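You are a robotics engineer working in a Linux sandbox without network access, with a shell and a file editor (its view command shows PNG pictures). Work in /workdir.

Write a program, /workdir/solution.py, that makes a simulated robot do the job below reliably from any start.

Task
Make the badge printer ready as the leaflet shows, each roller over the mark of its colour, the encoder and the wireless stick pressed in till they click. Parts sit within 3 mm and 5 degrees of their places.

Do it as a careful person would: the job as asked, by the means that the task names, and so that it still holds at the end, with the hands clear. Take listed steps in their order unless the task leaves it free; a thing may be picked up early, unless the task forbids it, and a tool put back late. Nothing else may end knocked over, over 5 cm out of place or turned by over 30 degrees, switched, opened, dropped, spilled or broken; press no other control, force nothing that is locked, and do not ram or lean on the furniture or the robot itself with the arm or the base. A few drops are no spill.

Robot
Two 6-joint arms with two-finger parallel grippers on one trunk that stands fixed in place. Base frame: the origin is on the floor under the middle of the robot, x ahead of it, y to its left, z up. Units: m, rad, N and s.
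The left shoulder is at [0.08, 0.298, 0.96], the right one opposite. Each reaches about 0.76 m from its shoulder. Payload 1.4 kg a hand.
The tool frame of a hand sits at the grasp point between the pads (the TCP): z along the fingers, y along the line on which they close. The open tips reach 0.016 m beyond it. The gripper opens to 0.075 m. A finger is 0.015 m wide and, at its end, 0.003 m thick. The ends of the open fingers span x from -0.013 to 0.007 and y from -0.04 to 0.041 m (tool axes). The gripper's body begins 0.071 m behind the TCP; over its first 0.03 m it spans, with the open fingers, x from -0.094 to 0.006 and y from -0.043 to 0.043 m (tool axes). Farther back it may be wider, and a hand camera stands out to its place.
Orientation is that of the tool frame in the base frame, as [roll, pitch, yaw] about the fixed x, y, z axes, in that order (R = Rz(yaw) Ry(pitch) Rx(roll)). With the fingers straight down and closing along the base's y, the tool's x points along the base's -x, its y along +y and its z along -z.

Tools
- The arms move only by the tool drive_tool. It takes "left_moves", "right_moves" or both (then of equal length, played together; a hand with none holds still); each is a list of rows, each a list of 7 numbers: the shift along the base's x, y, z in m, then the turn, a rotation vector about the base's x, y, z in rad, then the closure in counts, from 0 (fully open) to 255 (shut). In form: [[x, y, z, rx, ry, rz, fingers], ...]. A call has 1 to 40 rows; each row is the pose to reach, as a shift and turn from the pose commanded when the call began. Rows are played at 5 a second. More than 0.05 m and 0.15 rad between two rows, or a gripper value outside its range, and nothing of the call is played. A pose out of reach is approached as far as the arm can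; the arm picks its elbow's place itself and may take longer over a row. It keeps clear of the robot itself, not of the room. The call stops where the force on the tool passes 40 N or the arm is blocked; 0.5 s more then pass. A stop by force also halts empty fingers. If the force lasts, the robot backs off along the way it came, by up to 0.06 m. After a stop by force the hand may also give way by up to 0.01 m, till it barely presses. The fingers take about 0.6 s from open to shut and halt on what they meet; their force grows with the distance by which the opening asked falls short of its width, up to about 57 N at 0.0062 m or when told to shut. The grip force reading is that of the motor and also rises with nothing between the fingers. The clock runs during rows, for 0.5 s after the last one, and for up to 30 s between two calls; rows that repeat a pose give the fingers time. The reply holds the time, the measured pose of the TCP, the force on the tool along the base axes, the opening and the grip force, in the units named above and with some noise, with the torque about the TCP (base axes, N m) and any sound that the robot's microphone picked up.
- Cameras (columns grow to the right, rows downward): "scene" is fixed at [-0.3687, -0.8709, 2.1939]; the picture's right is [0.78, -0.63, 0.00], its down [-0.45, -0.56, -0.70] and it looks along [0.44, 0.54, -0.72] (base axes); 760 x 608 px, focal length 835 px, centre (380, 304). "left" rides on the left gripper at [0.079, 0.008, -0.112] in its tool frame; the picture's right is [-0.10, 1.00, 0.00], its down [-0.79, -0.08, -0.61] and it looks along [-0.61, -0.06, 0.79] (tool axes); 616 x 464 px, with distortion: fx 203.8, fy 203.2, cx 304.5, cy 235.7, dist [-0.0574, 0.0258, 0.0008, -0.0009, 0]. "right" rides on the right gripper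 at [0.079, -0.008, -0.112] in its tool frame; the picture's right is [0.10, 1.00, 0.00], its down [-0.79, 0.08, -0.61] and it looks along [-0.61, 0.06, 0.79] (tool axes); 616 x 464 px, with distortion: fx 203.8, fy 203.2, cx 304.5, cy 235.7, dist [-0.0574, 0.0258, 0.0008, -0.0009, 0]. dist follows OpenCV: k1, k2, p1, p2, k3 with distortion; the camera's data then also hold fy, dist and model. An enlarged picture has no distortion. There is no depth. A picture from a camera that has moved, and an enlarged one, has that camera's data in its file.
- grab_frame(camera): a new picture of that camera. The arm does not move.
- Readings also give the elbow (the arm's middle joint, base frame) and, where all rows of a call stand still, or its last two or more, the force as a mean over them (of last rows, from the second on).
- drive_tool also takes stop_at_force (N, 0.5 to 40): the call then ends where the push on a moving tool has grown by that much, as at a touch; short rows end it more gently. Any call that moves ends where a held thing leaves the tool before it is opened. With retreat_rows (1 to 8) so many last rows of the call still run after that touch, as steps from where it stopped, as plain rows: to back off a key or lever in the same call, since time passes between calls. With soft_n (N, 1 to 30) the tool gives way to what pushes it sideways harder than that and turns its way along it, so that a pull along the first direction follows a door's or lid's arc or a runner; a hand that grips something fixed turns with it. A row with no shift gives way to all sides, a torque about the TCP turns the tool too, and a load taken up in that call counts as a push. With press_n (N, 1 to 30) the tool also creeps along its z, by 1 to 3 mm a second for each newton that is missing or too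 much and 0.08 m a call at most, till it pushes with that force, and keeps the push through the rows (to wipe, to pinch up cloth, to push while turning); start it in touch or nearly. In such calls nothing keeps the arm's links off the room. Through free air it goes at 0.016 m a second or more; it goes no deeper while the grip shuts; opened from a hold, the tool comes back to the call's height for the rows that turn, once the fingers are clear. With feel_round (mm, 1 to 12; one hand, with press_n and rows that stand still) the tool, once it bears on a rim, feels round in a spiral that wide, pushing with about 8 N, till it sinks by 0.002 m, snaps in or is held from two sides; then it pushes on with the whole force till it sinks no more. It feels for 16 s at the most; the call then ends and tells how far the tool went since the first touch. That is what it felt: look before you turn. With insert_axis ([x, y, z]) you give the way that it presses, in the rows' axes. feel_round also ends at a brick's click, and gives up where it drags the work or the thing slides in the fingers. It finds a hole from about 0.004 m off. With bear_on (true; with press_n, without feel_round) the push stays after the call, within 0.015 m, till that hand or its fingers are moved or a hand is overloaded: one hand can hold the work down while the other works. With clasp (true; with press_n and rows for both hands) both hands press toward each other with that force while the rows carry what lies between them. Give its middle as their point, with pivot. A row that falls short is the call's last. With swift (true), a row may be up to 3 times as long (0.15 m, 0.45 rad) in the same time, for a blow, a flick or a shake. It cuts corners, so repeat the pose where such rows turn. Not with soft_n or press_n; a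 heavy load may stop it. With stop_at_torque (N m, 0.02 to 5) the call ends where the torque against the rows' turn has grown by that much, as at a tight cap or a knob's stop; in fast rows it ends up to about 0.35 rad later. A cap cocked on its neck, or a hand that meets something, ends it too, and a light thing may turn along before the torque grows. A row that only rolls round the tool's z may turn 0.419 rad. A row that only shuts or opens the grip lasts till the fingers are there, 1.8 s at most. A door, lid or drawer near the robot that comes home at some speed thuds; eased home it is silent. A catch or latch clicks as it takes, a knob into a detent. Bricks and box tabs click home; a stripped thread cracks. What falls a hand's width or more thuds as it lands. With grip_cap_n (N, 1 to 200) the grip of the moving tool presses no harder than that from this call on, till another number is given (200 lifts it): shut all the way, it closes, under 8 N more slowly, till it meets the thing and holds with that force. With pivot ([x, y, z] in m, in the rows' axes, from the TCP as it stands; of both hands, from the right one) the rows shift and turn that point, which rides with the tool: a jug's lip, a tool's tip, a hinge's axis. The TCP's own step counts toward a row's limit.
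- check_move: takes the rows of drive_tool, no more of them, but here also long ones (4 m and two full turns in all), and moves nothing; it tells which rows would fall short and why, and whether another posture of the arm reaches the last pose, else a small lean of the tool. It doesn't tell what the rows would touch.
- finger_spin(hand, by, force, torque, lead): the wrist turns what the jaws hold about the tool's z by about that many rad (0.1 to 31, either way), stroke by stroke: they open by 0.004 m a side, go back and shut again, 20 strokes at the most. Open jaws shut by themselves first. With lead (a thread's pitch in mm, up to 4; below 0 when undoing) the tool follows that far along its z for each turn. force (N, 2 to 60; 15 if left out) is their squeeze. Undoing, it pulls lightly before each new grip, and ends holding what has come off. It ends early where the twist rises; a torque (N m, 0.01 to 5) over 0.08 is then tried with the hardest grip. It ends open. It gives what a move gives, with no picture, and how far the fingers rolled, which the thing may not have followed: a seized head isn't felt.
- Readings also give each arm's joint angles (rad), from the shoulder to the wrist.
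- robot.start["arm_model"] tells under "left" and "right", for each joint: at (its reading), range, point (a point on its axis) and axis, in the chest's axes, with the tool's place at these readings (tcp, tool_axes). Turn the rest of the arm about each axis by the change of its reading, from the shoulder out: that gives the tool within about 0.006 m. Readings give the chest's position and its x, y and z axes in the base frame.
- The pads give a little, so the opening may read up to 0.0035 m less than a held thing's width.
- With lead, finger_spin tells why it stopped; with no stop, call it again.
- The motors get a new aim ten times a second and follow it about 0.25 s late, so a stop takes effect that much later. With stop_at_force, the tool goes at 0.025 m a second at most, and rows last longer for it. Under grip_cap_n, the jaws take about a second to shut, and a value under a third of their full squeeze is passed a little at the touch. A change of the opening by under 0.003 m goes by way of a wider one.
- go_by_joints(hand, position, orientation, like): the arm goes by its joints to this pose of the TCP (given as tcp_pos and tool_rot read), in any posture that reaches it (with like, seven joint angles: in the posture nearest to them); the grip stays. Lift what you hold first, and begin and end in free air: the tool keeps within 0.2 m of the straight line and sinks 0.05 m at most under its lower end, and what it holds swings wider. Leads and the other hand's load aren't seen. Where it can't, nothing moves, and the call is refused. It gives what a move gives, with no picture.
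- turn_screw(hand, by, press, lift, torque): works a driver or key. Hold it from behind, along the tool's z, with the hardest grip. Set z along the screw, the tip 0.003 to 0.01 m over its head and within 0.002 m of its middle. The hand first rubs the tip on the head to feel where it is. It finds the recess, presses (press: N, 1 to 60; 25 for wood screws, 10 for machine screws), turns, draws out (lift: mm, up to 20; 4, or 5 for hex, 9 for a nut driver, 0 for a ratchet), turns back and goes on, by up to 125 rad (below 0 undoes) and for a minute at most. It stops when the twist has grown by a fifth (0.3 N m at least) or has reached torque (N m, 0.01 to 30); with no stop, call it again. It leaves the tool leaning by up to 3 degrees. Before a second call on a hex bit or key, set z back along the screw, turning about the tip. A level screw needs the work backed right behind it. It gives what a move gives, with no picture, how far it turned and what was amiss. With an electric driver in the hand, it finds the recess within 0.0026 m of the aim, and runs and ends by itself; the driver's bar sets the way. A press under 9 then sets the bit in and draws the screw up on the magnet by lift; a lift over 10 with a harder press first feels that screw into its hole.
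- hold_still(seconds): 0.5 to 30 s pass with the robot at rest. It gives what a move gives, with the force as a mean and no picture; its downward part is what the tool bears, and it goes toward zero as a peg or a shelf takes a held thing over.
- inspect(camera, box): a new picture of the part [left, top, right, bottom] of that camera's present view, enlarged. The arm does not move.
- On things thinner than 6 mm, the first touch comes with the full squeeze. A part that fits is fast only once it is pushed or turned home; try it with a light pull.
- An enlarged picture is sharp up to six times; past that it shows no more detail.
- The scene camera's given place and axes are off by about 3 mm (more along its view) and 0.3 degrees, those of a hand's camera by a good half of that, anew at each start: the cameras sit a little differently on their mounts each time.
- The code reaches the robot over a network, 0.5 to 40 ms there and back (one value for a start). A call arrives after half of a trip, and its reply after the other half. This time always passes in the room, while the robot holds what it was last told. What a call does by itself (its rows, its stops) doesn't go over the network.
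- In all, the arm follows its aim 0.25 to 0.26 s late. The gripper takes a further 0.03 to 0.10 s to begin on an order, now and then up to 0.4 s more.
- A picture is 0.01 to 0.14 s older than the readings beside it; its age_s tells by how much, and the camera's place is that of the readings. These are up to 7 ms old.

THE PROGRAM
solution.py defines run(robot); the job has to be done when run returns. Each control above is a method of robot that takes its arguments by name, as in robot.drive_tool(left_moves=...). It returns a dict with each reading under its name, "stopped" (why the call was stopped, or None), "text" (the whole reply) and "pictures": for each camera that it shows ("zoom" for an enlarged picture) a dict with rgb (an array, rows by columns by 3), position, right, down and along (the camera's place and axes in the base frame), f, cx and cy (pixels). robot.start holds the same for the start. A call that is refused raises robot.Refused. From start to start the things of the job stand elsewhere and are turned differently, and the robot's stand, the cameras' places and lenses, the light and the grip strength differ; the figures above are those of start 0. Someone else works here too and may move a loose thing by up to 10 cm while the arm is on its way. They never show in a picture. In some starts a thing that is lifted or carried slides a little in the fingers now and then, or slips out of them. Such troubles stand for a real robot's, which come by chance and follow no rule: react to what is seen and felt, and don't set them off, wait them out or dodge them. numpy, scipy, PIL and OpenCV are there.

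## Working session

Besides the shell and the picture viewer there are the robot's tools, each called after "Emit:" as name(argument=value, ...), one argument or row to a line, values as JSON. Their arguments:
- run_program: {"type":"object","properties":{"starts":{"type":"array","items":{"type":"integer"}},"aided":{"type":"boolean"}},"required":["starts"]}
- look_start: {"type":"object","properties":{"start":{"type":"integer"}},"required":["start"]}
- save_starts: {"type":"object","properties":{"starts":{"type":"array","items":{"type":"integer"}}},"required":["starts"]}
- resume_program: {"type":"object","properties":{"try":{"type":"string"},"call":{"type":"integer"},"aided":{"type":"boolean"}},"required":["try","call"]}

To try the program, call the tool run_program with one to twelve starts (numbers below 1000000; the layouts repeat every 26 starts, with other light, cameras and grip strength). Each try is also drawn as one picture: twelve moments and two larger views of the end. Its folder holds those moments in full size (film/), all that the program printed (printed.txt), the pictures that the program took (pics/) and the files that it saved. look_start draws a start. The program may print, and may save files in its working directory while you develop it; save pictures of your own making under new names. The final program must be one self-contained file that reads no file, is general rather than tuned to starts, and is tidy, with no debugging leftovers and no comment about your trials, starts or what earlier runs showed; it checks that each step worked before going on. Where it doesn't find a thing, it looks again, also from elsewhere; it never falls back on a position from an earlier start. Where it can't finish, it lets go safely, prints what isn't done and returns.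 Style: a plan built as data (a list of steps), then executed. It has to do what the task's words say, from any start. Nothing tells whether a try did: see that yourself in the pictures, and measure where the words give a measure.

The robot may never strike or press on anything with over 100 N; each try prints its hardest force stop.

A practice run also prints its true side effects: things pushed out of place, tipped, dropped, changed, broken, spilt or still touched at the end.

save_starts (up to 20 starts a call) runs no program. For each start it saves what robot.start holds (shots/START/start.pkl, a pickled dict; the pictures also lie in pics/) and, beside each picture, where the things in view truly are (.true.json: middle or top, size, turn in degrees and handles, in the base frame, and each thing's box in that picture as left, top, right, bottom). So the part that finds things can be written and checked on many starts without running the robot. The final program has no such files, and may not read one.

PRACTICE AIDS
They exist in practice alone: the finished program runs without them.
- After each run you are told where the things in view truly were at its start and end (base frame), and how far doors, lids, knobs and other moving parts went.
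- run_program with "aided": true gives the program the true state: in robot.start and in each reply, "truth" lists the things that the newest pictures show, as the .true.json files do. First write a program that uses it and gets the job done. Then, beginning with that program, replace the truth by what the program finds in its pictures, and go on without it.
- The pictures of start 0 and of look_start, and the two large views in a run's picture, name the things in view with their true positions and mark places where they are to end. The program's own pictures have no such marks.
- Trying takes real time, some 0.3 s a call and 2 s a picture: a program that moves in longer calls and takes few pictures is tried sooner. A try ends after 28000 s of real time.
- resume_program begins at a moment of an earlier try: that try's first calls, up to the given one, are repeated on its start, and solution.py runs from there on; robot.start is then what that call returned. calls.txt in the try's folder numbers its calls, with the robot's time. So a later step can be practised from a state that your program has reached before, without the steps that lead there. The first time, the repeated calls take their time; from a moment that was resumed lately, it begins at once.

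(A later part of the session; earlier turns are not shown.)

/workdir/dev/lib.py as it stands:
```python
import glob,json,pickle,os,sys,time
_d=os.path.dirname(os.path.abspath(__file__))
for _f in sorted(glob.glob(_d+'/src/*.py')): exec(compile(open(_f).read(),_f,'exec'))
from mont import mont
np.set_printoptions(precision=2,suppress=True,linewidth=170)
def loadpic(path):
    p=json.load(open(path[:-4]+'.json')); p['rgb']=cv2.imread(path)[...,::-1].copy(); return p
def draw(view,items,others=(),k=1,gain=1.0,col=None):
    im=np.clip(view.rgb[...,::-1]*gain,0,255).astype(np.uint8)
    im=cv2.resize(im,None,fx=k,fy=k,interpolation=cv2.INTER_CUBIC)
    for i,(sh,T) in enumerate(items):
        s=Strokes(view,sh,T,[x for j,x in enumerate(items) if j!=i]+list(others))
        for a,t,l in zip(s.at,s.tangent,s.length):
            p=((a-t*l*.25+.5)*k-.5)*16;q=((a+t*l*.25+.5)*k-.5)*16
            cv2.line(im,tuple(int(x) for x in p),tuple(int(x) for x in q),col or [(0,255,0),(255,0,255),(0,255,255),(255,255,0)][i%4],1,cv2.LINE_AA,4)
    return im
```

```bash
cd /workdir; for d in 017_start4 022_start28 023_start56; do echo == $d; grep -nE "^(PLAN|RELEASE|SHOVE|DONE|SAY)|!!" runs/$d/log.txt | cut -c1-200; done; grep -B12 "left the tool" runs/022_start28/log.txt | cut -c1-200;  grep -B12 "left the tool" runs/023_start56/log.txt | cut -c1-200
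```

```text
== 017_start4
38:PLAN feed roller left cost2.6 w22 gap 39 tilt25 q[ -4  19 125  14   4   4] -> tilt25 q[-16  58  42  59  -5 -16] to [591.4 153.0 810.0] c20 0.0s
53:RELEASE cost1.5 gap29 dropNone at[456.8 146.1 0.0] wanted [591.4 153.0 -0.6]
64:PLAN feed roller left cost2.0 w22 gap 39 tilt25 q[-22  38  95  26  -7 -22] -> tilt25 q[-15  57  45  57  -5 -16] to [590.3 153.1 810.1] c37 0.1s
79:RELEASE cost1.5 gap29 dropNone at[456.8 146.1 0.0] wanted [590.3 153.1 -0.6]
90:PLAN feed roller left cost2.0 w22 gap 39 tilt25 q[-22  38  95  27  -8 -23] -> tilt25 q[-15  56  45  57  -5 -16] to [590.3 153.2 810.1] c53 0.1s
105:RELEASE cost1.7 gap29 drop0.0 at[590.4 153.2 -0.6] wanted [590.3 153.2 -0.6]
141:DONE feed roller True [0.4 0.1 0.4 -0.0 0.0 0.3] t153
142:PLAN cleaning roller left cost1.7 w16 gap 34 tilt30 q[  7  19 127   7  10  13] -> tilt30 q[-21  56  47  52  -9 -21] to [590.5 101.2 810.3] c79 0.0s
154:RELEASE cost0.6 gap17 drop0.0 at[590.6 101.0 -0.8] wanted [590.5 101.2 -0.8]
185:DONE cleaning roller True [0.4 -0.9 0.6 0.0 0.0 0.1] t197
186:PLAN encoder left cost1.5 w18 gap 36 tilt30 q[ 9 55 62 36  1 -2] -> tilt30 q[-19  53  50  51  -7 -18] to [591.0 126.7 800.4] c103 0.0s
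196:   !! ['stopped in row 11 (left hand): the held thing left the tool; the commanded pose is now the measured one']
197:SAY encoder: it slipped out of the fingers
239:PLAN encoder left cost1.5 w18 gap 36 tilt30 q[  8  56  59  37  -3 -10] -> tilt30 q[-19  53  50  51  -8 -18] to [589.0 128.7 801.4] c123 0.0s
252:RELEASE cost0.8 gap19 drop0.003 at[589.0 128.6 -0.6] wanted [589.0 128.7 -0.6]
273:   !! ['heard: snap']
281:DONE encoder True [0.1 0.2 0.2 -0.2 -0.1 0.4] t285
282:PLAN ribbon cassette left cost2.3 w29 gap 47 tilt25 q[34 48 72 58 26 78] -> tilt25 q[-13  49  49  60  -4 -14] to [589.1 128.4 828.4] c145 0.1s
294:RELEASE cost1.5 gap38 drop0.0 at[589.1 128.3 179.4] wanted [589.1 128.4 179.4]
326:DONE ribbon cassette True [-1.0 0.0 -0.0 -0.1 0.1 0.3] t335
327:PLAN hood left cost3.8 w14 gap 32 tilt30 q[21 55 49 50  8 10] -> tilt30 q[ 16  52  53  58 -22 -50] to [556.8 471.1 740.0] c170 0.4s
338:RELEASE cost0.2 gap22 dropNone at[556.8 471.1 157.5] wanted [556.8 471.1 157.5]
350:PLAN hood left cost0.9 w56 gap 74 tilt35 q[25 48 62 47 27 40] -> tilt35 q[-19  45  55  49  -9 -18] to [588.3 128.3 798.5] c187 0.0s
365:RELEASE cost0.4 gap64 drop0.0 at[588.4 128.5 179.5] wanted [588.3 128.3 179.5]
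397:DONE hood True [-0.3 -0.1 -0.4 -0.1 -0.1 0.0] t421
398:PLAN hopper right cost1.5 w2 gap 19 tilt35 q[16 46 72 52 34 70] -> tilt35 q[29 54 45 49 16 22] to [587.1 -2.5 798.3] c215 0.0s
410:RELEASE cost0.5 gap10 drop0.0 at[586.9 -2.9 179.5] wanted [587.1 -2.5 179.5]
450:DONE hopper True [-0.3 -0.4 -0.2 0.3 0.1 -0.2] t469
451:PLAN card stack right cost5.1 w63 gap 75 skew-17/-5 tilt45 q[ 22  27 123   3  38  41] -> tilt45 q[ 24  53  47  43 -29 -43] to [587.4 -2.3 837.2] c240 16.8s
463:RELEASE cost3.3 gap64 drop0.036000000000000004 at[587.3 -2.3 179.3] wanted [587.4 -2.3 179.3]
541:DONE card stack True [-0.3 1.2 1.2 1.1 -0.4 0.1] t552
542:PLAN card weight right cost2.1 w28 gap 46 tilt45 q[  8  51  73  65  44 100] -> tilt45 q[36 53 51 36 24 24] to [587.4 -2.3 821.4] c277 0.0s
561:RELEASE cost0.8 gap36 drop0.0 at[587.4 -2.3 179.5] wanted [587.4 -2.3 179.5]
562:   !! ['heard: thud', 'stopped in row 10 (right hand): the held thing left the tool; the commanded pose is now the measured one']
563:SAY card weight: it slipped out of the fingers
593:PLAN card weight right cost2.1 w28 gap 46 tilt45 q[ 8 52 70 66 44 99] -> tilt45 q[35 53 51 36 24 24] to [587.5 -2.1 821.7] c304 0.0s
615:RELEASE cost0.8 gap36 drop0.0 at[587.4 -2.2 179.5] wanted [587.5 -2.1 179.5]
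1577:SAY card weight: it does not go in
1581:RELEASE None wanted [588.7 2.3 178.7]
1582:SAY Stopped: there is no place to put it. Not done: lay the weight on the cards; put the lid on the hopper; stand the catcher in its place; press the wireless stick in till it clicks
1586:RELEASE None wanted [588.8 2.2 178.7]
1587:   !! ['heard: thud', 'stopped in row 16 (right hand): the held thing left the tool; the commanded pose is now the measured one']
== 022_start28
36:PLAN feed roller left cost1.2 w22 gap 39 tilt35 q[-18  28 116   3 -14 -13] -> tilt35 q[-30  55  49  44 -18 -18] to [575.4 50.7 812.9] c20 0.1s
53:RELEASE cost0.8 gap29 drop0.003 at[573.4 49.6 -0.6] wanted [575.4 50.7 -0.8]
90:DONE feed roller True [-0.3 0.4 -0.2 -0.0 -0.0 -0.1] t104
91:PLAN cleaning roller left cost2.2 w16 gap 34 tilt40 q[-11  25 125  -9 -11  -6] -> tilt40 q[-35  58  45  42 -23 -22] to [574.7 -2.9 813.0] c46 0.0s
104:RELEASE cost0.9 gap19 drop0.0 at[574.6 -2.9 -0.7] wanted [574.7 -2.9 -0.8]
130:DONE cleaning roller True [0.1 0.1 -0.0 -0.0 0.0 0.0] t142
131:PLAN encoder left cost2.0 w18 gap 36 tilt35 q[-47  49  71  42 -33 -54] -> tilt35 q[-32  58  41  49 -19 -20] to [575.0 22.9 800.2] c64 0.0s
144:RELEASE cost1.2 gap20 drop0.0 at[575.2 23.5 -0.6] wanted [575.0 22.9 -0.7]
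180:   !! ['heard: snap']
189:DONE encoder True [-0.1 0.0 -0.0 -0.0 -0.0 0.1] t182
190:PLAN ribbon cassette left cost2.9 w29 gap 47 tilt30 q[ 23  33 103  19  16  40] -> tilt30 q[-26  54  41  57 -14 -16] to [575.3 23.5 827.6] c88 0.1s
201:RELEASE cost1.6 gap38 drop0.003 at[575.5 23.5 179.4] wanted [575.3 23.5 179.4]
230:DONE ribbon cassette True [-0.1 -0.1 -0.4 -0.0 0.0 0.2] t223
231:PLAN hood left cost3.7 w25 gap 43 skew20/0 tilt50 q[  3  57  54  20 -13  -4] -> tilt50 q[-20  50  51  41  35  44] to [575.4 23.4 797.7] c109 4.8s
242:RELEASE cost1.8 gap22 drop0.0 at[575.4 23.7 -0.6] wanted [575.4 23.4 -0.6]
338:DONE hood True [0.0 -0.1 -0.1 -0.0 0.0 0.1] t341
339:PLAN hopper right cost0.8 w2 gap 19 tilt25 q[ 18  17 117  46  23  99] -> tilt25 q[17 50 50 54  6 18] to [573.9 -107.5 797.5] c164 0.1s
352:RELEASE cost0.1 gap11 drop0.0 at[575.4 -107.1 179.5] wanted [573.9 -107.5 179.4]
381:DONE hopper True [-0.5 -0.4 -0.1 0.0 -0.0 -0.1] t393
382:PLAN card stack right cost2.5 w54 gap 72 tilt40 q[-12  58  72  54 -41  82] -> tilt40 q[  5  66  35  72 -41  99] to [575.9 -106.4 819.7] c188 0.0s
394:RELEASE cost1.9 gap62 drop0.019 at[574.5 -107.9 179.3] wanted [575.9 -106.4 179.4]
964:SAY card stack: it does not go in
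968:RELEASE cost1.8 gap62 dropNone at[516.7 -232.0 180.0] wanted [574.4 -105.5 179.0]
980:PLAN card stack right cost2.1 w54 gap 72 tilt40 q[-10  64  59  62 -41  79] -> tilt40 q[  5  64  38  70 -41  99] to [574.7 -106.5 820.2] c494 0.0s
992:RELEASE cost1.9 gap62 drop0.019 at[574.8 -106.4 179.3] wanted [574.7 -106.5 179.3]
993:   !! ['heard: thud', 'stopped in row 11 (right hand): the held thing left the tool; the commanded pose is now the measured one']
994:SAY card stack: it slipped out of the fingers
1027:PLAN card stack right cost2.3 w54 gap 72 tilt40 q[-10  65  57  63 -41  79] -> tilt40 q[  5  65  36  71 -41  99] to [574.1 -107.3 820.8] c520 0.1s
1040:RELEASE cost1.9 gap62 drop0.019 at[574.1 -107.4 -0.6] wanted [574.1 -107.3 -0.6]
1684:SAY card stack: it does not go in
1688:RELEASE cost1.8 gap62 dropNone at[516.7 -232.0 0.0] wanted [583.7 -106.5 -0.2]
1699:PLAN card stack right cost2.1 w54 gap 72 tilt40 q[-10  65  57  63 -41  79] -> tilt40 q[  5  65  37  70 -41  99] to [573.4 -107.1 821.0] c862 0.1s
1712:RELEASE cost1.8 gap62 drop0.019 at[573.5 -107.0 -0.5] wanted [573.4 -107.1 -0.5]
2358:SAY card stack: it does not go in
2362:RELEASE cost1.8 gap62 dropNone at[516.7 -232.0 0.0] wanted [573.5 -105.3 -0.6]
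2373:PLAN card stack right cost2.2 w54 gap 72 tilt40 q[-10  63  60  61 -41  79] -> tilt40 q[  5  65  37  70 -41  99] to [574.2 -107.0 821.2] c1213 0.1s
2385:RELEASE cost1.8 gap62 drop0.019 at[574.2 -107.0 -0.5] wanted [574.2 -107.0 -0.5]
2966:SAY card stack: it does not go in
2970:RELEASE cost2.0 gap62 dropNone at[516.7 -232.0 0.0] wanted [578.5 -106.7 -0.7]
2981:PLAN card stack right cost2.3 w54 gap 72 tilt40 q[-10  65  58  63 -41  79] -> tilt40 q[  5  65  36  71 -41  99] to [574.1 -107.0 821.3] c1521 0.1s
2993:RELEASE cost2.0 gap62 drop0.019 at[574.1 -107.0 -0.4] wanted [574.1 -107.0 -0.4]
3551:SAY card stack: it does not go in
3555:RELEASE cost1.8 gap62 dropNone at[516.7 -232.0 0.0] wanted [575.6 -106.6 -1.2]
3566:PLAN card stack right cost2.3 w54 gap 72 tilt40 q[-10  64  59  62 -41  79] -> tilt40 q[  5  65  37  71 -41  99] to [574.2 -107.0 821.4] c1823 0.1s
3577:RELEASE cost2.0 gap62 drop0.019 at[574.2 -107.1 -0.4] wanted [574.2 -107.0 -0.4]
4214:SAY card stack: it does not go in
4218:RELEASE cost2.0 gap62 dropNone at[516.7 -232.0 0.0] wanted [574.5 -106.0 -0.8]
4229:SAY Stopped: too many attempts have failed. Not done: put the blank cards into the hopper; lay the weight on the cards; put the lid on the hopper; stand the catcher in its place; press the wirele
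== 023_start56
36:PLAN feed roller left cost1.4 w22 gap 39 tilt25d q[ -3  19 126  14   4   5] -> tilt25d q[-15  56  44  58  -5 -15] to [591.6 154.0 810.3]  c20 0.1s
54:RELEASE cost0.4 gap29 drop0.0 at[590.5 153.6 -0.4] wanted [591.6 154.0 -0.6]
88:DONE feed roller True [-0.3 0.3 -0.1 -0.0 -0.0 -0.1] t118
89:PLAN cleaning roller left cost1.7 w16 gap 34 tilt30d q[  7  20 127   7  10  13] -> tilt30d q[-21  55  46  53  -8 -20] to [591.5 101.4 813.4]  c48 0.1s
102:RELEASE cost0.5 gap19 drop0.0 at[591.6 101.3 -0.7] wanted [591.5 101.4 -0.7]
149:DONE cleaning roller True [-0.0 -0.4 -0.0 0.0 0.0 -0.1] t169
150:PLAN encoder left cost1.3 w18 gap 36 tilt30d q[ 9 55 61 37  2 -2] -> tilt30d q[-19  53  50  51  -7 -18] to [591.9 127.1 800.5]  c77 0.0s
163:RELEASE cost0.6 gap19 drop0.0 at[591.4 126.5 -0.7] wanted [591.9 127.1 -0.7]
185:   !! ['heard: snap']
194:DONE encoder True [-0.1 -0.0 0.0 -0.0 -0.0 -0.1] t207
195:PLAN ribbon cassette left cost2.3 w29 gap 47 tilt25d q[34 48 72 58 26 79] -> tilt25d q[-13  49  49  60  -3 -14] to [591.5 126.2 827.6]  c99 0.1s
209:RELEASE cost0.8 gap38 drop0.003 at[591.5 126.4 179.2] wanted [591.5 126.2 179.3]
239:DONE ribbon cassette True [-0.3 0.2 -0.3 -0.0 0.0 -0.1] t249
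240:PLAN hood left cost3.7 w14 gap 32 tilt30d q[21 55 49 50  8 10] -> tilt30d q[24 50 57 54 23 40] to [558.0 472.3 740.0]  c122 0.8s
246:SAY hood: it has been moved
247:PLAN hood left cost4.2 w14 gap 32 tilt35d q[27 56 49 45 13 15] -> tilt35d q[ 13  48  62  51 -26 -51] to [558.0 472.3 740.0]  c125 2.4s
253:SAY hood: it has been moved
254:PLAN hood left cost4.5 w14 gap 32 tilt40d q[29 58 46 40 15 16] -> tilt40d q[ 12  53  54  51 -31 -50] to [583.0 472.3 740.0]  c128 2.4s
267:RELEASE cost0.5 gap22 dropNone at[583.0 472.3 157.5] wanted [583.0 472.3 157.5]
278:PLAN hood left cost0.7 w56 gap 74 tilt35d q[24 53 53 50 26 39] -> tilt35d q[-19  45  55  49  -9 -18] to [590.4 126.4 797.7]  c147 0.0s
289:RELEASE cost0.4 gap64 drop0.0 at[590.6 127.3 179.4] wanted [590.4 126.4 179.3]
324:DONE hood True [-0.0 0.1 -0.5 -0.0 0.0 0.2] t341
325:PLAN hopper right cost1.4 w2 gap 19 tilt35d q[16 46 71 52 34 71] -> tilt35d q[29 55 44 50 16 23] to [589.1 -3.7 797.6]  c171 0.1s
338:RELEASE cost0.4 gap10 drop0.0 at[587.9 -4.7 179.3] wanted [589.1 -3.7 179.4]
368:DONE hopper True [-0.1 -0.2 -0.2 0.1 0.0 0.1] t391
369:PLAN card stack right cost6.6 w54 gap 72 tilt20d q[ 12  24 115  22   8  22] -> tilt70u q[-24  50 105  32 -70  81] to [433.0 -252.7 783.0] STAND c195 9.1s
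380:RELEASE cost1.2 gap62 dropNone at[433.0 -252.7 -22.5] wanted [433.0 -252.7 -22.5]
381:   !! ['stopped in row 7 (right hand): the held thing left the tool; the commanded pose is now the measured one']
382:SAY card stack: it slipped out of the fingers
526:SAY Stopped: not found: card stack. Not done: put the blank cards into the hopper; lay the weight on the cards; put the lid on the hopper; stand the catcher in its place; press the wireless stick 
  r p28 dq[-0.3 -0.4 -0.7 2.1 -0.3 0.3] miss[0.0 0.2 -0.6 0.1 -0.2 -0.2] mm[2.3 0.1 1.1] gap71.7 t885 c495 
    pic153 card stack q0.97 n65 d[0.9 1.1 -1.6 0.1 -0.1 -0.0] sd[0.8 1.6 0.8 0.3 0.3 0.3]
  r p8 dq[-0.1 4.2 1.2 -4.8 0.3 0.2] miss[0.1 -0.0 0.4 -0.1 0.1 -0.0] mm[-2.0 1.3 -1.4] gap71.7 t888 c497 
    pic154 card stack q0.98 n73 d[0.4 0.2 -0.7 0.0 -0.1 -0.0] sd[0.6 1.0 0.7 0.3 0.3 0.2]
  r p8 dq[-0.1 2.8 -0.7 -2.4 -0.1 0.0] miss[0.0 0.3 -0.5 0.1 0.1 -0.1] mm[1.5 -0.3 -0.4] gap71.7 t890 c499 
  r p5 dq[0.0 0.0 0.0 0.5 0.0 0.0] miss[0.1 0.0 -0.0 0.2 0.1 -0.0] mm[-0.7 0.6 -0.2] gap71.7 t892 c500 
  fingers 0.0 -> 53.8
  r p8 dq[-0.0 -4.6 0.3 4.3 0.0 -0.0] miss[0.1 0.4 0.2 0.2 -0.1 0.0] mm[-2.5 1.3 -2.7] gap53.8 t897 c502 
    pic155 card stack q0.98 n51 d[-0.1 1.0 -0.3 -0.2 0.1 -0.0] sd[0.9 1.6 1.5 2.0 1.2 1.2]
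    pic155 card stack q0.98 n51 d[-0.1 1.1 -0.3 -0.4 0.1 -0.0] sd[0.9 4.4 4.0 7.0 1.2 1.2]
    pic155 card stack q0.98 n51 d[-0.1 1.1 -0.3 -0.4 0.2 -0.0] sd[2.0 7.7 7.0 12.0 5.0 5.0]
RELEASE cost1.9 gap62 drop0.019 at[574.8 -106.4 179.3] wanted [574.7 -106.5 179.3]
   !! ['heard: thud', 'stopped in row 11 (right hand): the held thing left the tool; the commanded pose is now the measured one']
PLAN card stack right cost6.6 w54 gap 72 tilt20d q[ 12  24 115  22   8  22] -> tilt70u q[-24  50 105  32 -70  81] to [433.0 -252.7 783.0] STAND c195 9.1s
  r p28 dq[-18.0 -36.2 71.0 -20.6 -7.7 -0.2] miss[0.1 0.3 -0.3 0.4 0.4 0.1] mm[-0.2 -0.1 -0.6] gap71.5 t405 c196 
    pic75 card stack q0.69 n58 d[-0.4 -0.1 -1.5 0.3 0.1 -0.0] sd[1.8 1.9 1.4 0.3 0.3 0.7]
  r p8 dq[-0.0 5.8 2.7 -8.6 -0.2 -0.0] miss[0.0 -0.0 -0.1 0.4 0.2 0.0] mm[-0.6 -0.4 0.4] gap71.5 t408 c198 
    pic76 card stack q0.63 n61 d[-0.3 0.1 -0.4 0.1 0.0 -0.0] sd[0.9 0.8 0.7 0.2 0.3 0.3]
  r p8 dq[0.0 3.6 1.1 -4.9 -0.1 0.0] miss[-0.0 -0.1 0.1 0.1 0.2 -0.0] mm[-1.1 -0.7 -0.1] gap71.5 t410 c200 
  fingers 0.0 -> 53.5
  r p8 dq[-0.1 -6.0 -2.0 8.0 -0.0 -0.1] miss[0.0 -0.0 0.1 -0.0 0.0 0.0] mm[-0.3 0.0 -0.1] gap53.5 t416 c202 
    pic77 card stack q0.46 n40 d[0.0 -2.3 -0.2 -1.4 0.1 -0.0] sd[1.1 1.6 1.8 2.0 1.2 1.2]
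    pic77 card stack q0.47 n41 d[0.0 -2.4 -0.3 -1.4 0.1 -0.1] sd[1.1 4.4 5.4 7.0 1.2 1.2]
    pic77 card stack q0.49 n43 d[1.8 -3.3 5.1 -7.6 -1.9 2.0] sd[3.3 7.7 9.4 12.0 5.0 5.0]
RELEASE cost1.2 gap62 dropNone at[433.0 -252.7 -22.5] wanted [433.0 -252.7 -22.5]
   !! ['stopped in row 7 (right hand): the held thing left the tool; the commanded pose is now the measured one']
```

```bash
cd /workdir; for d in 024_start60 024_start63; do echo == $d; grep -nE "^(PLAN|SHOVE|SAY)|WIDE| p4 " runs/$d/log.txt | cut -c1-190 | head -60; done
```

```text
== 024_start60
5:    pic5 WIDE q0.58 n367 d[-8.6 -3.2 13.6 -1.8 -0.9 4.2] sd[32.2 31.1 21.6 2.4 3.3 3.7]
96:SHOVE card stack right top from [796.2 -155.2 30.2] to [726.2 -155.5 30.2] at [0.0 17.2 20.0] tilt70 [12. 85. 30. -4. 14. 69.] c38 2s
107:  r p4 dq[1.8 -15.5 35.3 -19.5 1.7 0.4] miss[-0.2 0.2 1.0 3.2 0.1 1.6] mm[-10.8 -5.3 -20.8] gap0.0 t135 c50 
110:    pic28 WIDE q0.74 n34 d[58.1 -32.1 -0.7 -0.0 0.0 -0.1] sd[13.6 13.5 1.5 0.3 0.3 12.0]
111:SHOVED [787.8 -155.5 29.7]
112:SHOVE card stack right top from [787.8 -155.5 29.7] to [727.1 -190.2 29.7] at [0.0 0.0 20.0] tilt65 [11. 85. 26.  5. 14. 70.] c53 1s
123:  r p4 dq[-2.4 -17.6 38.7 -21.1 -2.2 -1.3] miss[-0.1 0.8 0.8 1.7 0.2 -0.8] mm[-10.7 -3.9 -21.2] gap0.0 t170 c65 
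126:    pic32 WIDE q0.10 n6 d[4.3 -20.1 0.1 0.0 -0.0 0.3] sd[13.6 13.5 1.4 0.3 0.3 12.0]
127:SAY card stack: it is not where it was shoved
178:SHOVE card stack right top from [789.4 -160.2 29.9] to [719.4 -160.1 29.9] at [0.0 0.0 20.0] tilt65 [10. 87. 21.  8. 13. 70.] c80 2s
187:  r p4 dq[1.4 -17.8 39.1 -21.0 1.2 0.6] miss[0.0 0.9 0.8 1.6 0.1 0.2] mm[-10.6 -2.0 -21.3] gap0.0 t241 c90 
190:    pic43 WIDE q0.73 n38 d[58.0 -31.7 -0.4 0.0 0.0 -0.5] sd[13.5 13.4 1.4 0.3 0.3 12.0]
191:SHOVED [781.8 -160.2 29.4]
192:SHOVE card stack right top from [781.8 -160.2 29.4] to [720.8 -194.5 29.4] at [0.0 0.0 20.0] tilt70 [11. 83. 34. -7. 14. 69.] c93 1s
204:  r p4 dq[-2.6 -14.6 34.1 -18.9 -2.3 -1.0] miss[-0.3 0.4 0.5 2.3 1.0 0.2] mm[-6.9 -7.5 -16.1] gap0.0 t277 c106 
207:    pic46 WIDE q0.11 n8 d[5.3 -6.3 -0.3 -0.0 0.0 1.3] sd[13.4 13.4 1.4 0.3 0.3 12.0]
208:SAY card stack: it is not where it was shoved
258:SHOVE card stack right top from [788.4 -159.0 30.0] to [718.4 -159.0 30.0] at [0.0 0.0 20.0] tilt65 [11. 88. 19.  9. 13. 70.] c121 2s
271:  r p4 dq[1.5 -16.4 36.5 -20.2 1.4 0.6] miss[-0.0 0.9 0.6 1.9 0.0 0.2] mm[-10.4 -2.7 -21.5] gap0.0 t352 c134 
274:    pic57 WIDE q0.71 n37 d[53.1 -31.9 -0.7 0.0 0.0 -0.2] sd[13.4 13.4 1.3 0.3 0.3 12.0]
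275:SHOVED [776.4 -161.1 29.5]
276:SHOVE card stack right top from [776.4 -161.1 29.5] to [715.5 -195.6 29.5] at [0.0 0.0 20.0] tilt54 [ 10.  83.  26.  17.  12. 102.] c137 1s
286:  r p4 dq[-2.6 -18.1 39.4 -21.1 -2.3 -1.5] miss[-0.2 0.2 0.8 2.9 0.8 -1.4] mm[-12.1 -6.4 -18.9] gap0.0 t385 c148 
289:    pic61 WIDE q0.13 n6 d[15.8 -20.2 -0.7 0.0 0.0 0.2] sd[13.4 13.4 1.3 0.3 0.3 12.0]
290:SAY card stack: it is not where it was shoved
344:SHOVE card stack right top from [774.0 -164.1 29.9] to [704.0 -164.0 29.9] at [0.0 0.0 20.0] tilt70 [10. 82. 37. -8. 14. 69.] c163 1s
353:  r p4 dq[1.5 -14.0 32.5 -18.4 1.3 0.5] miss[-0.2 0.5 0.5 2.9 0.2 2.0] mm[-8.9 -4.7 -19.2] gap0.0 t460 c173 
356:    pic72 WIDE q0.72 n40 d[55.7 -31.2 0.1 -0.0 -0.0 -0.7] sd[13.3 13.4 1.3 0.3 0.3 12.0]
357:SHOVED [766.6 -163.6 28.7]
358:SHOVE card stack right top from [766.6 -163.6 28.7] to [730.3 -223.5 28.7] at [0.0 0.0 20.0] tilt59 [ 10.  80.  38.   3.  13. 101.] c176 1s
365:  r p4 dq[-5.8 -10.4 23.2 -13.1 -5.0 -3.1] miss[-0.5 0.7 0.7 1.9 1.2 -0.4] mm[-9.4 -10.0 -20.7] gap0.0 t485 c183 
368:    pic75 WIDE q0.63 n42 d[37.9 19.7 0.1 0.0 0.0 -1.0] sd[13.4 13.3 1.3 0.3 0.3 12.0]
369:SHOVED [754.9 -191.1 28.1]
370:SHOVE card stack right top from [754.9 -191.1 28.1] to [693.2 -224.0 28.1] at [0.0 0.0 20.0] tilt54 [  8.  76.  41.   9.  12. 102.] c186 2s
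381:  r p4 dq[-2.8 -14.1 31.0 -17.0 -2.3 -1.7] miss[-0.1 0.8 0.8 2.1 0.3 -1.1] mm[-12.6 -2.7 -21.1] gap0.0 t517 c198 
384:    pic79 WIDE q0.11 n6 d[14.4 -2.6 0.6 -0.0 -0.0 -0.1] sd[13.3 13.3 1.3 0.3 0.3 12.0]
385:SAY card stack: it is not where it was shoved
441:SHOVE card stack right top from [768.4 -178.2 28.8] to [707.1 -211.9 28.8] at [0.0 0.0 20.0] tilt59 [ 10.  81.  35.   6.  12. 101.] c213 1s
448:SAY card stack: it has been moved
449:SHOVE card stack right top from [754.2 -191.3 27.6] to [692.1 -223.7 27.6] at [0.0 0.0 20.0] tilt59 [ 4. 77. 43. -0. -4. 91.] c217 1s
458:  r p4 dq[-3.3 -12.9 29.1 -15.9 -2.8 -1.5] miss[-0.2 0.7 1.3 1.4 0.0 -1.0] mm[-13.1 -2.1 -21.5] gap0.0 t590 c226 
461:    pic93 WIDE q0.13 n6 d[9.4 -10.6 0.1 -0.0 -0.0 -0.4] sd[13.3 13.3 1.3 0.3 0.3 12.0]
462:SAY card stack: it is not where it was shoved
514:SHOVE card stack right top from [763.1 -190.7 27.5] to [701.0 -223.0 27.5] at [0.0 0.0 20.0] tilt59 [  9.  78.  40.   3.  12. 101.] c241 1s
521:SAY card stack: it has been moved
522:SHOVE card stack right top from [748.9 -195.6 27.4] to [686.8 -227.9 27.4] at [0.0 0.0 20.0] tilt59 [ 4. 76. 46. -2. -4. 91.] c245 1s
533:  r p4 dq[-3.5 -11.9 27.4 -15.3 -3.1 -1.9] miss[-0.2 0.9 0.7 1.9 0.1 -0.9] mm[-11.4 -2.1 -21.2] gap0.0 t666 c255 
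536:    pic107 WIDE q0.68 n38 d[59.4 0.6 -0.1 0.0 0.0 -1.8] sd[13.3 13.3 1.3 0.3 0.3 12.0]
537:SHOVED [737.6 -202.2 25.9]
538:SHOVE card stack right top from [737.6 -202.2 25.9] to [674.6 -232.7 25.9] at [0.0 0.0 20.0] tilt50 [  7.  72.  45.  14.  11. 102.] c258 1s
550:  r p4 dq[-2.5 -14.0 30.6 -16.4 -1.9 -1.7] miss[-0.2 0.9 0.8 1.7 0.1 -0.7] mm[-13.1 -3.1 -20.9] gap0.0 t701 c271 
553:    pic110 WIDE q0.12 n7 d[15.3 -0.5 0.1 0.0 -0.0 0.2] sd[13.3 13.3 1.3 0.3 0.3 12.0]
554:SAY card stack: it is not where it was shoved
605:SAY Stopped: too many attempts have failed. Not done: bring within reach what the finished printer would shut off; lay the red feed roller over the red mark; lay the blue cleaning roller
== 024_start63
7:    pic8 WIDE q0.66 n271 d[-0.7 36.4 50.5 4.9 -2.5 1.7] sd[36.3 28.7 35.7 2.5 3.3 3.3]
47:SHOVE none
48:PLAN feed roller left cost0.5 w22 gap 39 tilt25d q[ 18  33 101  26   9  24] -> tilt25d q[-5 52 54 53 -3 -4] to [590.2 242.3 810.2]  c26 0.0s
81:  l p4 dq[0.0 1.2 0.0 0.0 0.0 0.0] miss[-0.1 -0.4 -0.0 0.1 -0.1 0.0] mm[0.4 -0.7 3.8] gap20.2 t118 c44 REL[-0.2 -0.7 12.9 -0.2 0.3 -0.1]
82:  l p4 dq[0.1 0.6 1.0 -1.6 0.0 0.1] miss[-0.1 -0.1 0.1 0.2 0.1 -0.1] mm[-0.8 -0.8 0.7] gap20.2 t120 c45 REL[-0.8 -0.9 4.6 -0.3 0.5 -0.1]
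83:  l p4 dq[0.1 0.7 0.3 -1.0 0.0 0.1] miss[0.0 -0.1 -0.4 0.4 -0.0 -0.1] mm[0.4 0.3 2.1] gap20.2 t122 c46 REL[0.4 0.3 0.1 -0.3 0.5 0.1]
96:PLAN cleaning roller left cost0.6 w16 gap 34 tilt25d q[24 37 93 31 11 30] -> tilt25d q[-11  53  49  56  -6 -10] to [588.7 190.6 813.4]  c50 0.0s
125:  l p4 dq[0.0 1.2 0.0 0.0 0.0 0.0] miss[-0.1 -0.4 -0.0 0.1 -0.0 0.0] mm[0.4 -0.6 3.2] gap14.4 t155 c65 REL[-0.9 -0.3 12.3 -0.2 0.8 -0.2]
126:  l p4 dq[0.0 0.8 0.7 -1.4 0.0 0.0] miss[-0.0 -0.1 -0.3 0.3 -0.0 -0.0] mm[0.7 -0.3 2.0] gap14.4 t157 c66 REL[0.7 -0.2 5.3 -0.2 0.6 -0.2]
127:  l p4 dq[0.0 0.3 1.2 -1.5 0.0 0.0] miss[0.0 -0.4 0.3 -0.2 -0.0 -0.1] mm[0.1 0.3 2.0] gap14.4 t160 c67 REL[0.1 0.3 0.0 -0.3 0.4 -0.1]
140:SHOVE encoder left top from [694.7 310.5 49.6] to [700.1 340.0 49.6] at [0.0 0.0 20.0] tilt30 [  7.  71.  32.  49.   1. -86.] c71 6s
150:  l p4 dq[3.0 5.0 -9.5 5.9 1.6 2.7] miss[0.3 -0.4 1.2 -1.4 -0.2 0.1] mm[0.8 3.5 -1.1] gap0.0 t189 c79 
153:    pic36 WIDE q0.62 n17 d[0.8 -2.3 -1.3 0.1 0.0 -0.2] sd[13.5 14.0 1.3 0.3 0.3 12.0]
154:SHOVED [702.4 339.5 49.4]
155:SHOVE encoder left top from [702.4 339.5 49.4] to [708.0 369.0 49.4] at [0.0 0.0 20.0] tilt34 [  4.  73.  29.  50. -18. -85.] c82 6s
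167:  l p4 dq[2.9 3.8 -6.8 2.9 1.5 2.5] miss[0.1 0.8 -1.3 0.5 -0.1 -0.3] mm[1.2 2.2 -1.1] gap0.0 t215 c91 
170:    pic40 WIDE q0.47 n18 d[1.9 -4.4 -1.1 0.1 0.1 1.3] sd[13.5 13.9 1.3 0.3 0.3 12.0]
171:SAY encoder: it is not where it was shoved
216:SHOVE encoder left top from [704.9 368.6 49.7] to [710.2 398.1 49.7] at [0.0 0.0 20.0] tilt45 [ 7. 69. 40. 30.  9. 41.] c106 2s
225:  l p4 dq[2.9 3.5 -7.1 4.3 2.1 2.1] miss[0.1 0.7 -0.7 0.2 0.1 0.1] mm[0.3 1.4 -3.5] gap0.0 t272 c115 
228:    pic52 WIDE q0.79 n22 d[-22.6 -17.6 -1.4 0.1 0.1 1.9] sd[13.4 13.9 1.2 0.3 0.3 12.0]
229:SHOVED [710.0 372.5 50.9]
230:SHOVE encoder left top from [710.0 372.5 50.9] to [714.7 402.2 50.9] at [0.0 0.0 20.0] tilt54 [13. 71. 41. 22. 27. 23.] c118 3s
241:  l p4 dq[2.8 4.6 -9.0 6.0 2.2 2.1] miss[-0.5 0.2 -0.1 -0.2 -0.1 0.2] mm[1.6 -4.6 -0.8] gap0.0 t301 c129 
244:    pic55 WIDE q0.82 n18 d[-26.3 -16.3 -1.0 0.0 0.1 -0.1] sd[13.4 13.8 1.2 0.3 0.3 12.0]
245:SHOVED [709.9 374.2 50.4]
246:SHOVE encoder left top from [709.9 374.2 50.4] to [714.9 403.8 50.4] at [0.0 0.0 20.0] tilt45 [ 7. 70. 37. 31.  9. 41.] c132 2s
256:  l p4 dq[2.9 4.0 -7.5 4.3 2.1 1.8] miss[0.2 0.5 -0.7 0.2 -0.1 0.3] mm[0.7 3.1 -1.1] gap0.0 t326 c142 
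259:    pic59 WIDE q0.53 n23 d[-1.4 -3.7 -0.6 0.0 -0.0 -0.1] sd[13.4 13.7 1.2 0.3 0.3 12.0]
261:SHOVED [716.1 400.4 50.5]
262:SHOVE encoder left top from [716.1 400.4 50.5] to [697.0 377.3 50.5] at [6.0 0.0 20.0] tilt45 [10. 76. 26. 37.  9. 41.] c145 3s
271:  l p4 dq[-2.1 -7.9 16.5 -8.8 -1.5 -1.5] miss[0.1 0.3 -0.6 -0.9 -0.1 -0.3] mm[4.5 1.9 2.4] gap0.0 t351 c153 
274:    pic63 WIDE q0.67 n18 d[14.4 -0.4 0.4 0.1 -0.0 0.4] sd[13.4 13.6 1.2 0.3 0.3 12.0]
275:SHOVED [706.5 386.6 51.5]
276:SHOVE encoder left top from [706.5 386.6 51.5] to [716.9 455.9 51.5] at [-6.0 0.0 20.0] tilt44 [ 8. 68. 41. 29.  9. 41.] c156 1s
283:  l p4 dq[6.8 10.7 -21.6 12.8 4.4 5.0] miss[0.2 0.6 1.1 2.4 0.6 -0.3] mm[-15.1 -3.5 -19.8] gap0.0 t374 c163 
286:    pic66 WIDE q0.04 n1 d[-11.8 -20.6 0.5 -0.0 -0.0 0.3] sd[13.3 13.6 1.3 0.3 0.3 12.0]
287:SAY encoder: it is not where it was shoved
332:SHOVE encoder left top from [702.4 387.3 49.4] to [707.9 416.8 49.4] at [0.0 0.0 20.0] tilt44 [ 8. 70. 38. 31.  9. 41.] c178 2s
343:  l p4 dq[2.9 3.6 -7.3 4.2 2.3 2.2] miss[0.4 0.2 -0.1 -0.1 -0.1 0.3] mm[-0.9 5.3 -1.6] gap0.0 t434 c188 
346:    pic77 WIDE q0.55 n24 d[-2.7 -1.8 -0.3 -0.0 -0.1 -0.0] sd[13.3 13.6 1.3 0.3 0.4 12.0]
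348:SHOVED [708.7 413.8 50.5]
349:SHOVE encoder left top from [708.7 413.8 50.5] to [713.6 443.4 50.5] at [0.0 0.0 20.0] tilt59 [ 19.  72.  55.  -2.  19. -77.] c191 1s
353:SAY encoder: it is not where it was
398:SHOVE encoder left side from [704.5 411.4 50.3] to [718.9 403.9 81.5] at [-10.5 9.0 8.0] tilt50 [ 22.  79.  34.  29.  29. -60.] c209 1s
405:SAY encoder: it is not where it was
450:SHOVE encoder left side from [705.1 411.1 51.1] to [719.6 403.8 82.3] at [-10.5 9.0 8.0] tilt50 [ 22.  79.  33.  29.  29. -60.] c227 1s
456:SAY encoder: it is not where it was
501:SHOVE encoder left side from [705.8 411.1 50.7] to [720.2 403.7 81.9] at [-10.5 9.0 8.0] tilt50 [ 22.  79.  33.  29.  29. -60.] c245 1s
506:SAY encoder: it is not where it was
551:SHOVE encoder left side from [706.0 411.0 51.6] to [720.6 403.8 82.8] at [-10.5 9.0 8.0] tilt50 [ 22.  79.  33.  29.  29. -60.] c263 1s
558:SAY encoder: it is not where it was
603:SAY Stopped: too many attempts have failed. Not done: press the encoder in till it clicks; put the ribbon cassette in; put the hood on; stand the hopper in its place; put the blank cards
```

```bash
cd /workdir/dev; cat exp9.py; echo ------; cat exp8.py; echo -----; cat sim.py; echo ----; cat t47.py; echo; cat fake.py | head -80
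```

```text
def run(robot):
  try:
    job=Job(robot); job.survey(); arm=job.arms[1]; job.arms[0].fold(job.blocks())
    B=hand_balls(0); rec=[]
    def low(T):
        z=carry(T,B[:,:3])[:,2]-B[:,3]-TABLE; return z.min(),B[z.argmin()]
    for tilt,roll in [(50,0),(64,0),(74,0),(86,0),(74,35),(74,-35),(84,65),(84,-65),(80,90),(80,-90),(50,0)]:
        T=frame((.71,-.28,.8),hand_rotation(0,tilt*DEG)@turn((0,0,roll*DEG))); T=shifted(T,UP*(.025-low(T)[0]))
        if not np.isfinite(strain(arm.joints_for(T))): T=shifted(T,(-.03,0,0))
        arm.travel(T,job.blocks()); arm.glide(shifted(T,-UP*.012)); hs=[]
        for k in range(9):
            arm.follow(arm.line(arm.tool,shifted(T,-UP*(.016+.004*k))),.004); hs.append(low(arm.tool)[0]/MM)
            if k>2 and hs[-3]-hs[-1]<1.5: break
        rec.append((tilt,roll,arm.tool.copy())); say(tilt,roll,f6(hs),f6(low(arm.tool)[1][:4]/MM))
        arm.follow(arm.line(arm.tool,shifted(arm.tool,UP*.03)),.008)
    LOG['rec']=rec
  except Exception: say(traceback.format_exc()[-600:])
  finally: pickle.dump({k:v for k,v in LOG.items() if k!='job'},open('log.pkl','wb'))
------

def run(robot):
  try:
    job=Job(robot); job.survey(); arm=job.arms[1]; part=job.parts['card stack']; job.arms[0].fold(job.blocks())
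    def where(tag):
        before=part.pose
        arm.glide(shifted(arm.tool,UP*.05))
        view=arm.picture(WHOLE); part.merit=0; job.search([(arm,view)],part,.3); job.look_at(arm,part)
        part.pose=part.pose@half_turns(before,part.pose)
        say(tag,'moved',f6([*(part.pose-before)[:2,3]/MM,(heading(part.pose)-heading(before))/DEG]),'merit %.2f'%part.merit,'now',f6([*part.pose[:2,3]/MM,heading(part.pose)/DEG]))
    def touch_pose(point,gap,rolls,azs,height=0.0,shift=(0,0,0)):
        best=[]
        base=np.arctan2(point[1]+.3,point[0]-.06)
        for az,tilt,roll in product(azs,range(0,81,5),rolls):
            R=hand_rotation(base+az*DEG,tilt*DEG)@turn((0,0,roll*DEG))
            tips=fingers(gap).corners; tips=tips[tips[:,2]>.015]@R.T; low=tips[tips[:,2]<tips[:,2].min()+.0005].mean(0)
            T=frame(point-low,R); c=awkwardness(arm,T,.03)+awkwardness(arm,shifted(T,shift),.03)
            if np.isfinite(c):
                r=arm.room(arm.joints_for(shifted(T,UP*.003))[None],gap*MM,job.scene())[0]
                if r>.6: best.append((c+4*(1-r)**2,az,tilt,roll,T))
        b=min(best,key=lambda b:b[0]); say('  pose',f6(b[:4])); return b[4]
    def pressed(goals,force):
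        route=np.concatenate([arm.line(a,b) for a,b in zip([arm.tool]+goals,goals)])
        sag=arm.sag.copy(); arm.sag=sag+arm.bearing(route[0],-UP*force); arm.follow(route,.004); arm.sag=sag
    def approach(point_of,gap,rolls,azs,shift=(0,0,0)):
        arm.opening=gap*MM; T=touch_pose(point_of(),gap,rolls,azs,shift=shift); rel=inv(part.pose)@T
        arm.travel(shifted(T,UP*.04),job.blocks()); job.look_at(arm,part)
        arm.glide(shifted(part.pose@rel,UP*.008)); arm.glide(shifted(part.pose@rel,-UP*.001))
    inward=lambda: unit(np.array([.06,-.3,0])-part.pose[:3,3]*(1,1,0))
    # A: one tip on the top, drawn inward
    for force in (4,9):
        approach(lambda: part.pose[:3,3]+UP*.02,0,range(-105,106,15),(-10,0,10),inward()*.025)
        pressed([shifted(arm.tool,inward()*.025)],force); where('A%d'%force)
    # B: two tips on the top, turned
    if norm(part.pose[:2,3]-(.06,-.3))<.72:
        approach(lambda: part.pose[:3,3]+UP*.02+inward()*.005,40,(0,),(10,15,20))
        c=carry(arm.tool,[0,0,.016]); G=frame(c+inward()*.005)@spin(2,-25*DEG)@frame(-c)
        pressed([G@arm.tool],7); where('B')
    # D: a push at the side, near a corner
    x=np.sign(inward()@part.pose[:3,0])*.02
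    side=lambda: carry(part.pose,[x,-.043-.018,.008])
    approach(side,0,range(-105,106,15),(-10,0,10,20),part.pose[:3,1]*.05)
    arm.glide(shifted(arm.tool,part.pose[:3,1]*.05)); where('D')
    # C: a pinch at a corner
    cs=[(sx,sy) for sx in (1,-1) for sy in (1,-1)]
    sx,sy=max(cs,key=lambda c: (part.pose[:3,:2]@c)@inward()); d=part.pose[:3,:2]@(sx,sy)/2**.5
    az=(np.arctan2(-d[1],-d[0])-np.arctan2(-inward()[1],-inward()[0]))/DEG
    corner=carry(part.pose,[sx*.027,sy*.043,.006])
    best=[]
    for tilt in range(0,61,5):
        R=hand_rotation(np.arctan2(-d[1],-d[0]),tilt*DEG); tips=fingers(0).corners; tips=tips[tips[:,2]>.015]@R.T; low=tips[tips[:,2]<tips[:,2].min()+.0005].mean(0)
        T=frame(corner-d*.014-low,R); c=awkwardness(arm,T,.03)
        if np.isfinite(c) and arm.room(arm.joints_for(T)[None],.075,job.scene())[0]>.4: best.append((c,tilt,T))
    c,tilt,T=min(best,key=lambda b:b[0]); say('corner az %.0f tilt %d'%(az,tilt)); rel=inv(part.pose)@T
    arm.opening=.075; arm.travel(shifted(T,UP*.04),job.blocks()); job.look_at(arm,part); arm.glide(shifted(part.pose@rel,UP*.02)); arm.glide(part.pose@rel)
    arm.set_fingers(0); say('gap',arm.gap); arm.picture(WHOLE); arm.glide(shifted(arm.tool,UP*.02)); say('gap',arm.gap); arm.picture(WHOLE); arm.glide(shifted(arm.tool,-UP*.02)); arm.set_fingers(.075); where('C')
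  except Exception: say(traceback.format_exc()[-600:])
  finally: pickle.dump({k:v for k,v in LOG.items() if k!='job'},open('log.pkl','wb'))
-----
from lib import *
D=os.path.dirname(os.path.abspath(__file__)) if '__file__' in globals() else '.'
LAY={int(k):v for k,v in json.load(open('/workdir/dev/layouts.json')).items()}
LAY[4].update({'badge printer':dict(centre=[0.58,0.13,.79],yaw=-90),'stick stand':dict(LAY[4]['wireless stick'])})
LAY[8].update({'badge printer':dict(centre=[0.53,0.18,.79],yaw=-90)})
LF={int(k):v for k,v in json.load(open('/workdir/dev/leaflets.json')).items()}
NAMES={'feed roller':'feed roller','cleaning roller':'cleaning roller','encoder':'card encoder','ribbon cassette':'ribbon cassette','hood':'printer hood','hopper':'card hopper','card stack':'blank card stack','card weight':'card weight','hopper lid':'hopper lid','catcher':'card catcher','wireless stick':'wireless stick','printer':'badge printer','roller rest':'roller rest','stick stand':'stick stand'}
class R:
    def __init__(s,n): s.start=pickle.load(open('/workdir/shots/%d/start.pkl'%n,'rb'))
def world(s):
    L=LAY[s%26]; b=Bench(R(s))
    for t in b.stock:
        if t.name=='leaflet': x,y,a=LF[s%26]; t.pose=b.printer.pose@flat(x*MM,y*MM,0,a*DEG); continue
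        e=L[NAMES[t.name]]; c=e['centre']
        t.pose=flat(c[0],c[1],{'feed roller':.757,'cleaning roller':.757,'wireless stick':.75}.get(t.name,.74),(e['yaw']+90)*DEG)
    b.ground=np.concatenate([carry(t.pose,t.block.corners)[:,:2] for t in b.things()])
    return b
def descr(m,T):
    q=postures(m.arm.side,T)
    return 't%d%s/b%d'%(np.arccos(-T[2,2])/DEG+.5,'du'[int(T[2,0]>0)],q[2]/DEG)
if __name__=='__main__':
  for s in [int(a) for a in sys.argv[1:]] or range(20):
    b=world(s); t0=time.time(); out=[]
    for p in b.parts.values():
        seat=p.seat(); o=p.name.split()[-1][:4]+':'
        for leg in range(3):
            m=plan_move(p,b.arms,b.things(),b.ground)
            if m is None: o+='FAIL'; break
            p.pose=m.target.pose; seated=norm(p.pose[:2,3]-seat[:2,3])<.002; drop=p.pose[2,3]-seat[2,3] if seated else 0
            o+='%s%.1f w%d %s>%s'%(m.arm.name[0].upper(),m.cost,m.met_width/MM+.5,descr(m,m.source.pose@m.met),descr(m,m.target.pose@m.held))+' STAND'*int(m.target.pose[2,2]<.5)+(' d%d'%(drop/MM+.5) if drop>1e-4 else '')+(' skew%d/%d'%((np.arctan2(m.met[1,1],m.met[0,1])/DEG+45.5)%90-45,round(np.arcsin(m.met[2,1])/DEG)) if m.met_width!=m.held_width else '')
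            if seated: break
            o+=' + '
        if m is None or m.cost>3.5 or leg: out.append(o)
        p.pose=seat
    print(s,'P(%.2f,%.2f)'%tuple(b.printer.pose[:2,3]),'%.0fs'%(time.time()-t0),' | '.join(out),flush=True)
def taking_cost(part,pose,grasps,arms,obstacles,bound):
    least=np.inf
    for arm in arms:
        station=Station(arm,part,grasps,pose,obstacles,True); station.examine(np.flatnonzero(grasps.costs+station.costs<bound)); least=min(least,np.min(grasps.costs+station.costs))
    return least
----
from top import *
s=int(sys.argv[1]); name=sys.argv[2]; early=len(sys.argv)>3; b=world(s); part=b.parts[name]
now={t:t.pose for t in b.stock}
for n,p in b.parts.items():
    if p is part: break
    p.pose=p.seat()
later=[(t.shape,t.pose) for t in b.things() if t is not part]
if early:
    for t in now: t.pose=now[t]
ex=[]
for k in range(14):
    t0=time.time()
    c=taking_cost(part,part.pose,Grasps.of(part),b.arms,later,99); ca=taking_cost(part,part.pose,Grasps.of(part,b.arms),b.arms,later,99)
    print('at',np.round(part.pose[:2,3],3),'%.0f'%(heading(part.pose)/DEG),'cost %.1f askew %.1f'%(c,ca),'%.1fs'%(time.time()-t0))
    if c<EASY: break
    r=plan_shove(part,b.arms,b.things(),b.ground,later)
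    if r is None: print('none %.0fs'%(time.time()-t0)); break
    sh,arm,tool=r; T=part.pose@tool
    print('  ',arm.name,'top' if not sh.depth else 'side',np.round(sh.point*1000),np.round(part.pose[:3,:3]@sh.way*1000),'tilt %.0f'%(np.arccos(-T[2,2])/DEG),np.round(arm.joints_for(T)/DEG),'effort %.1f'%sh.best_tool(part,part.pose,b.arms,[(t.shape,t.pose) for t in b.things() if t is not part])[0],'%.0fs'%(time.time()-t0),flush=True)
    ex.append((fingers(0),T,(0,0,255))); part.pose=part.pose@sh.poses[-1]; ex.append((part.block,part.pose,(0,150,0)))
cv2.imwrite('sh%d.png'%s,topview(b,ex,1000))

# a crude stand-in robot for smoke tests: perfect arms, blank pictures, a survey that knows
import sys,pickle,os,json,numpy as np
N=int(sys.argv[1]); sys.argv=sys.argv[:1]
import sim
os.chdir('/tmp'); g={}; exec(compile(open('/workdir/solution.py').read(),'/workdir/solution.py','exec'),g); globals().update({k:v for k,v in g.items() if not k.startswith('__')})
class R:
    class Refused(Exception): pass
    def __init__(s,n):
        s.start=pickle.load(open('/workdir/shots/%d/start.pkl'%n,'rb'))
        s.T={h:frame(s.start[h+'_tcp_pos'],from_angles(s.start[h+'_tool_rot'])) for h in SIDES}; s.aim=dict(s.T); s.gap={h:.075 for h in SIDES}; s.t=0
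    def reply(s):
        r=dict(time=s.t,stopped=None,text='time snap')
        for h in SIDES: r.update({h+'_tcp_pos':s.T[h][:3,3].tolist(),h+'_tool_rot':to_angles(s.T[h]),h+'_finger_gap':s.gap[h],h+'_wrist_force':[0,0,0],h+'_joint angles':[0]*7})
        return r
    def go_by_joints(s,hand,position,orientation,like): s.T[hand]=s.aim[hand]=frame(position,from_angles(orientation)); return s.reply()
    def hold_still(s,seconds): return s.reply()
    def inspect(s,camera,box):
        k=616/(box[2]-box[0]); p=dict(s.start['pictures'][camera]); p.update(rgb=np.zeros((462,616,3),np.uint8),f=p['f']*k,cx=(p['cx']-box[0])*k,cy=(p['cy']-box[1])*k); return dict(s.reply(),pictures=dict(zoom=p))
    def drive_tool(s,left_moves=None,right_moves=None,**k):
        h='left' if left_moves else 'right'; rows=np.array(left_moves or right_moves); assert 0<len(rows)<=40
        d=np.diff(np.r_[np.zeros((1,7)),rows],axis=0); assert norm(d[:,:3],axis=1).max()<.05 and norm(d[:,3:6],axis=1).max()<.15,d
        a=s.aim[h]; s.T[h]=s.aim[h]=frame(a[:3,3]+rows[-1,:3],turn(rows[-1,3:6])@a[:3,:3]); s.t+=len(rows)*.2+.5
        s.gap[h]=.075*(1-rows[-1,6]/255) if rows[-1,6]<255 else g.get('WIDTH',0); return s.reply()
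g['_align' if '_align' in g else 'align']=lambda views,shape,prior,cov,others=(),**k: Fit(prior,np.linalg.inv(spread(.1,.1)),.9,100)
pm=g['plan_move']
def pm2(*a):
    m=pm(*a); g['WIDTH']=m.held_width if m else 0; return m
g['plan_move']=pm2
W={t.name:t.pose for t in sim.world(N).stock}
def study(self,views):
    for t in self.stock:
        if t.pose is None: self.put(t,W[t.name],level_doubt(2,1))
        t.merit=1
Bench.study=study
g['run'](R(N))
```

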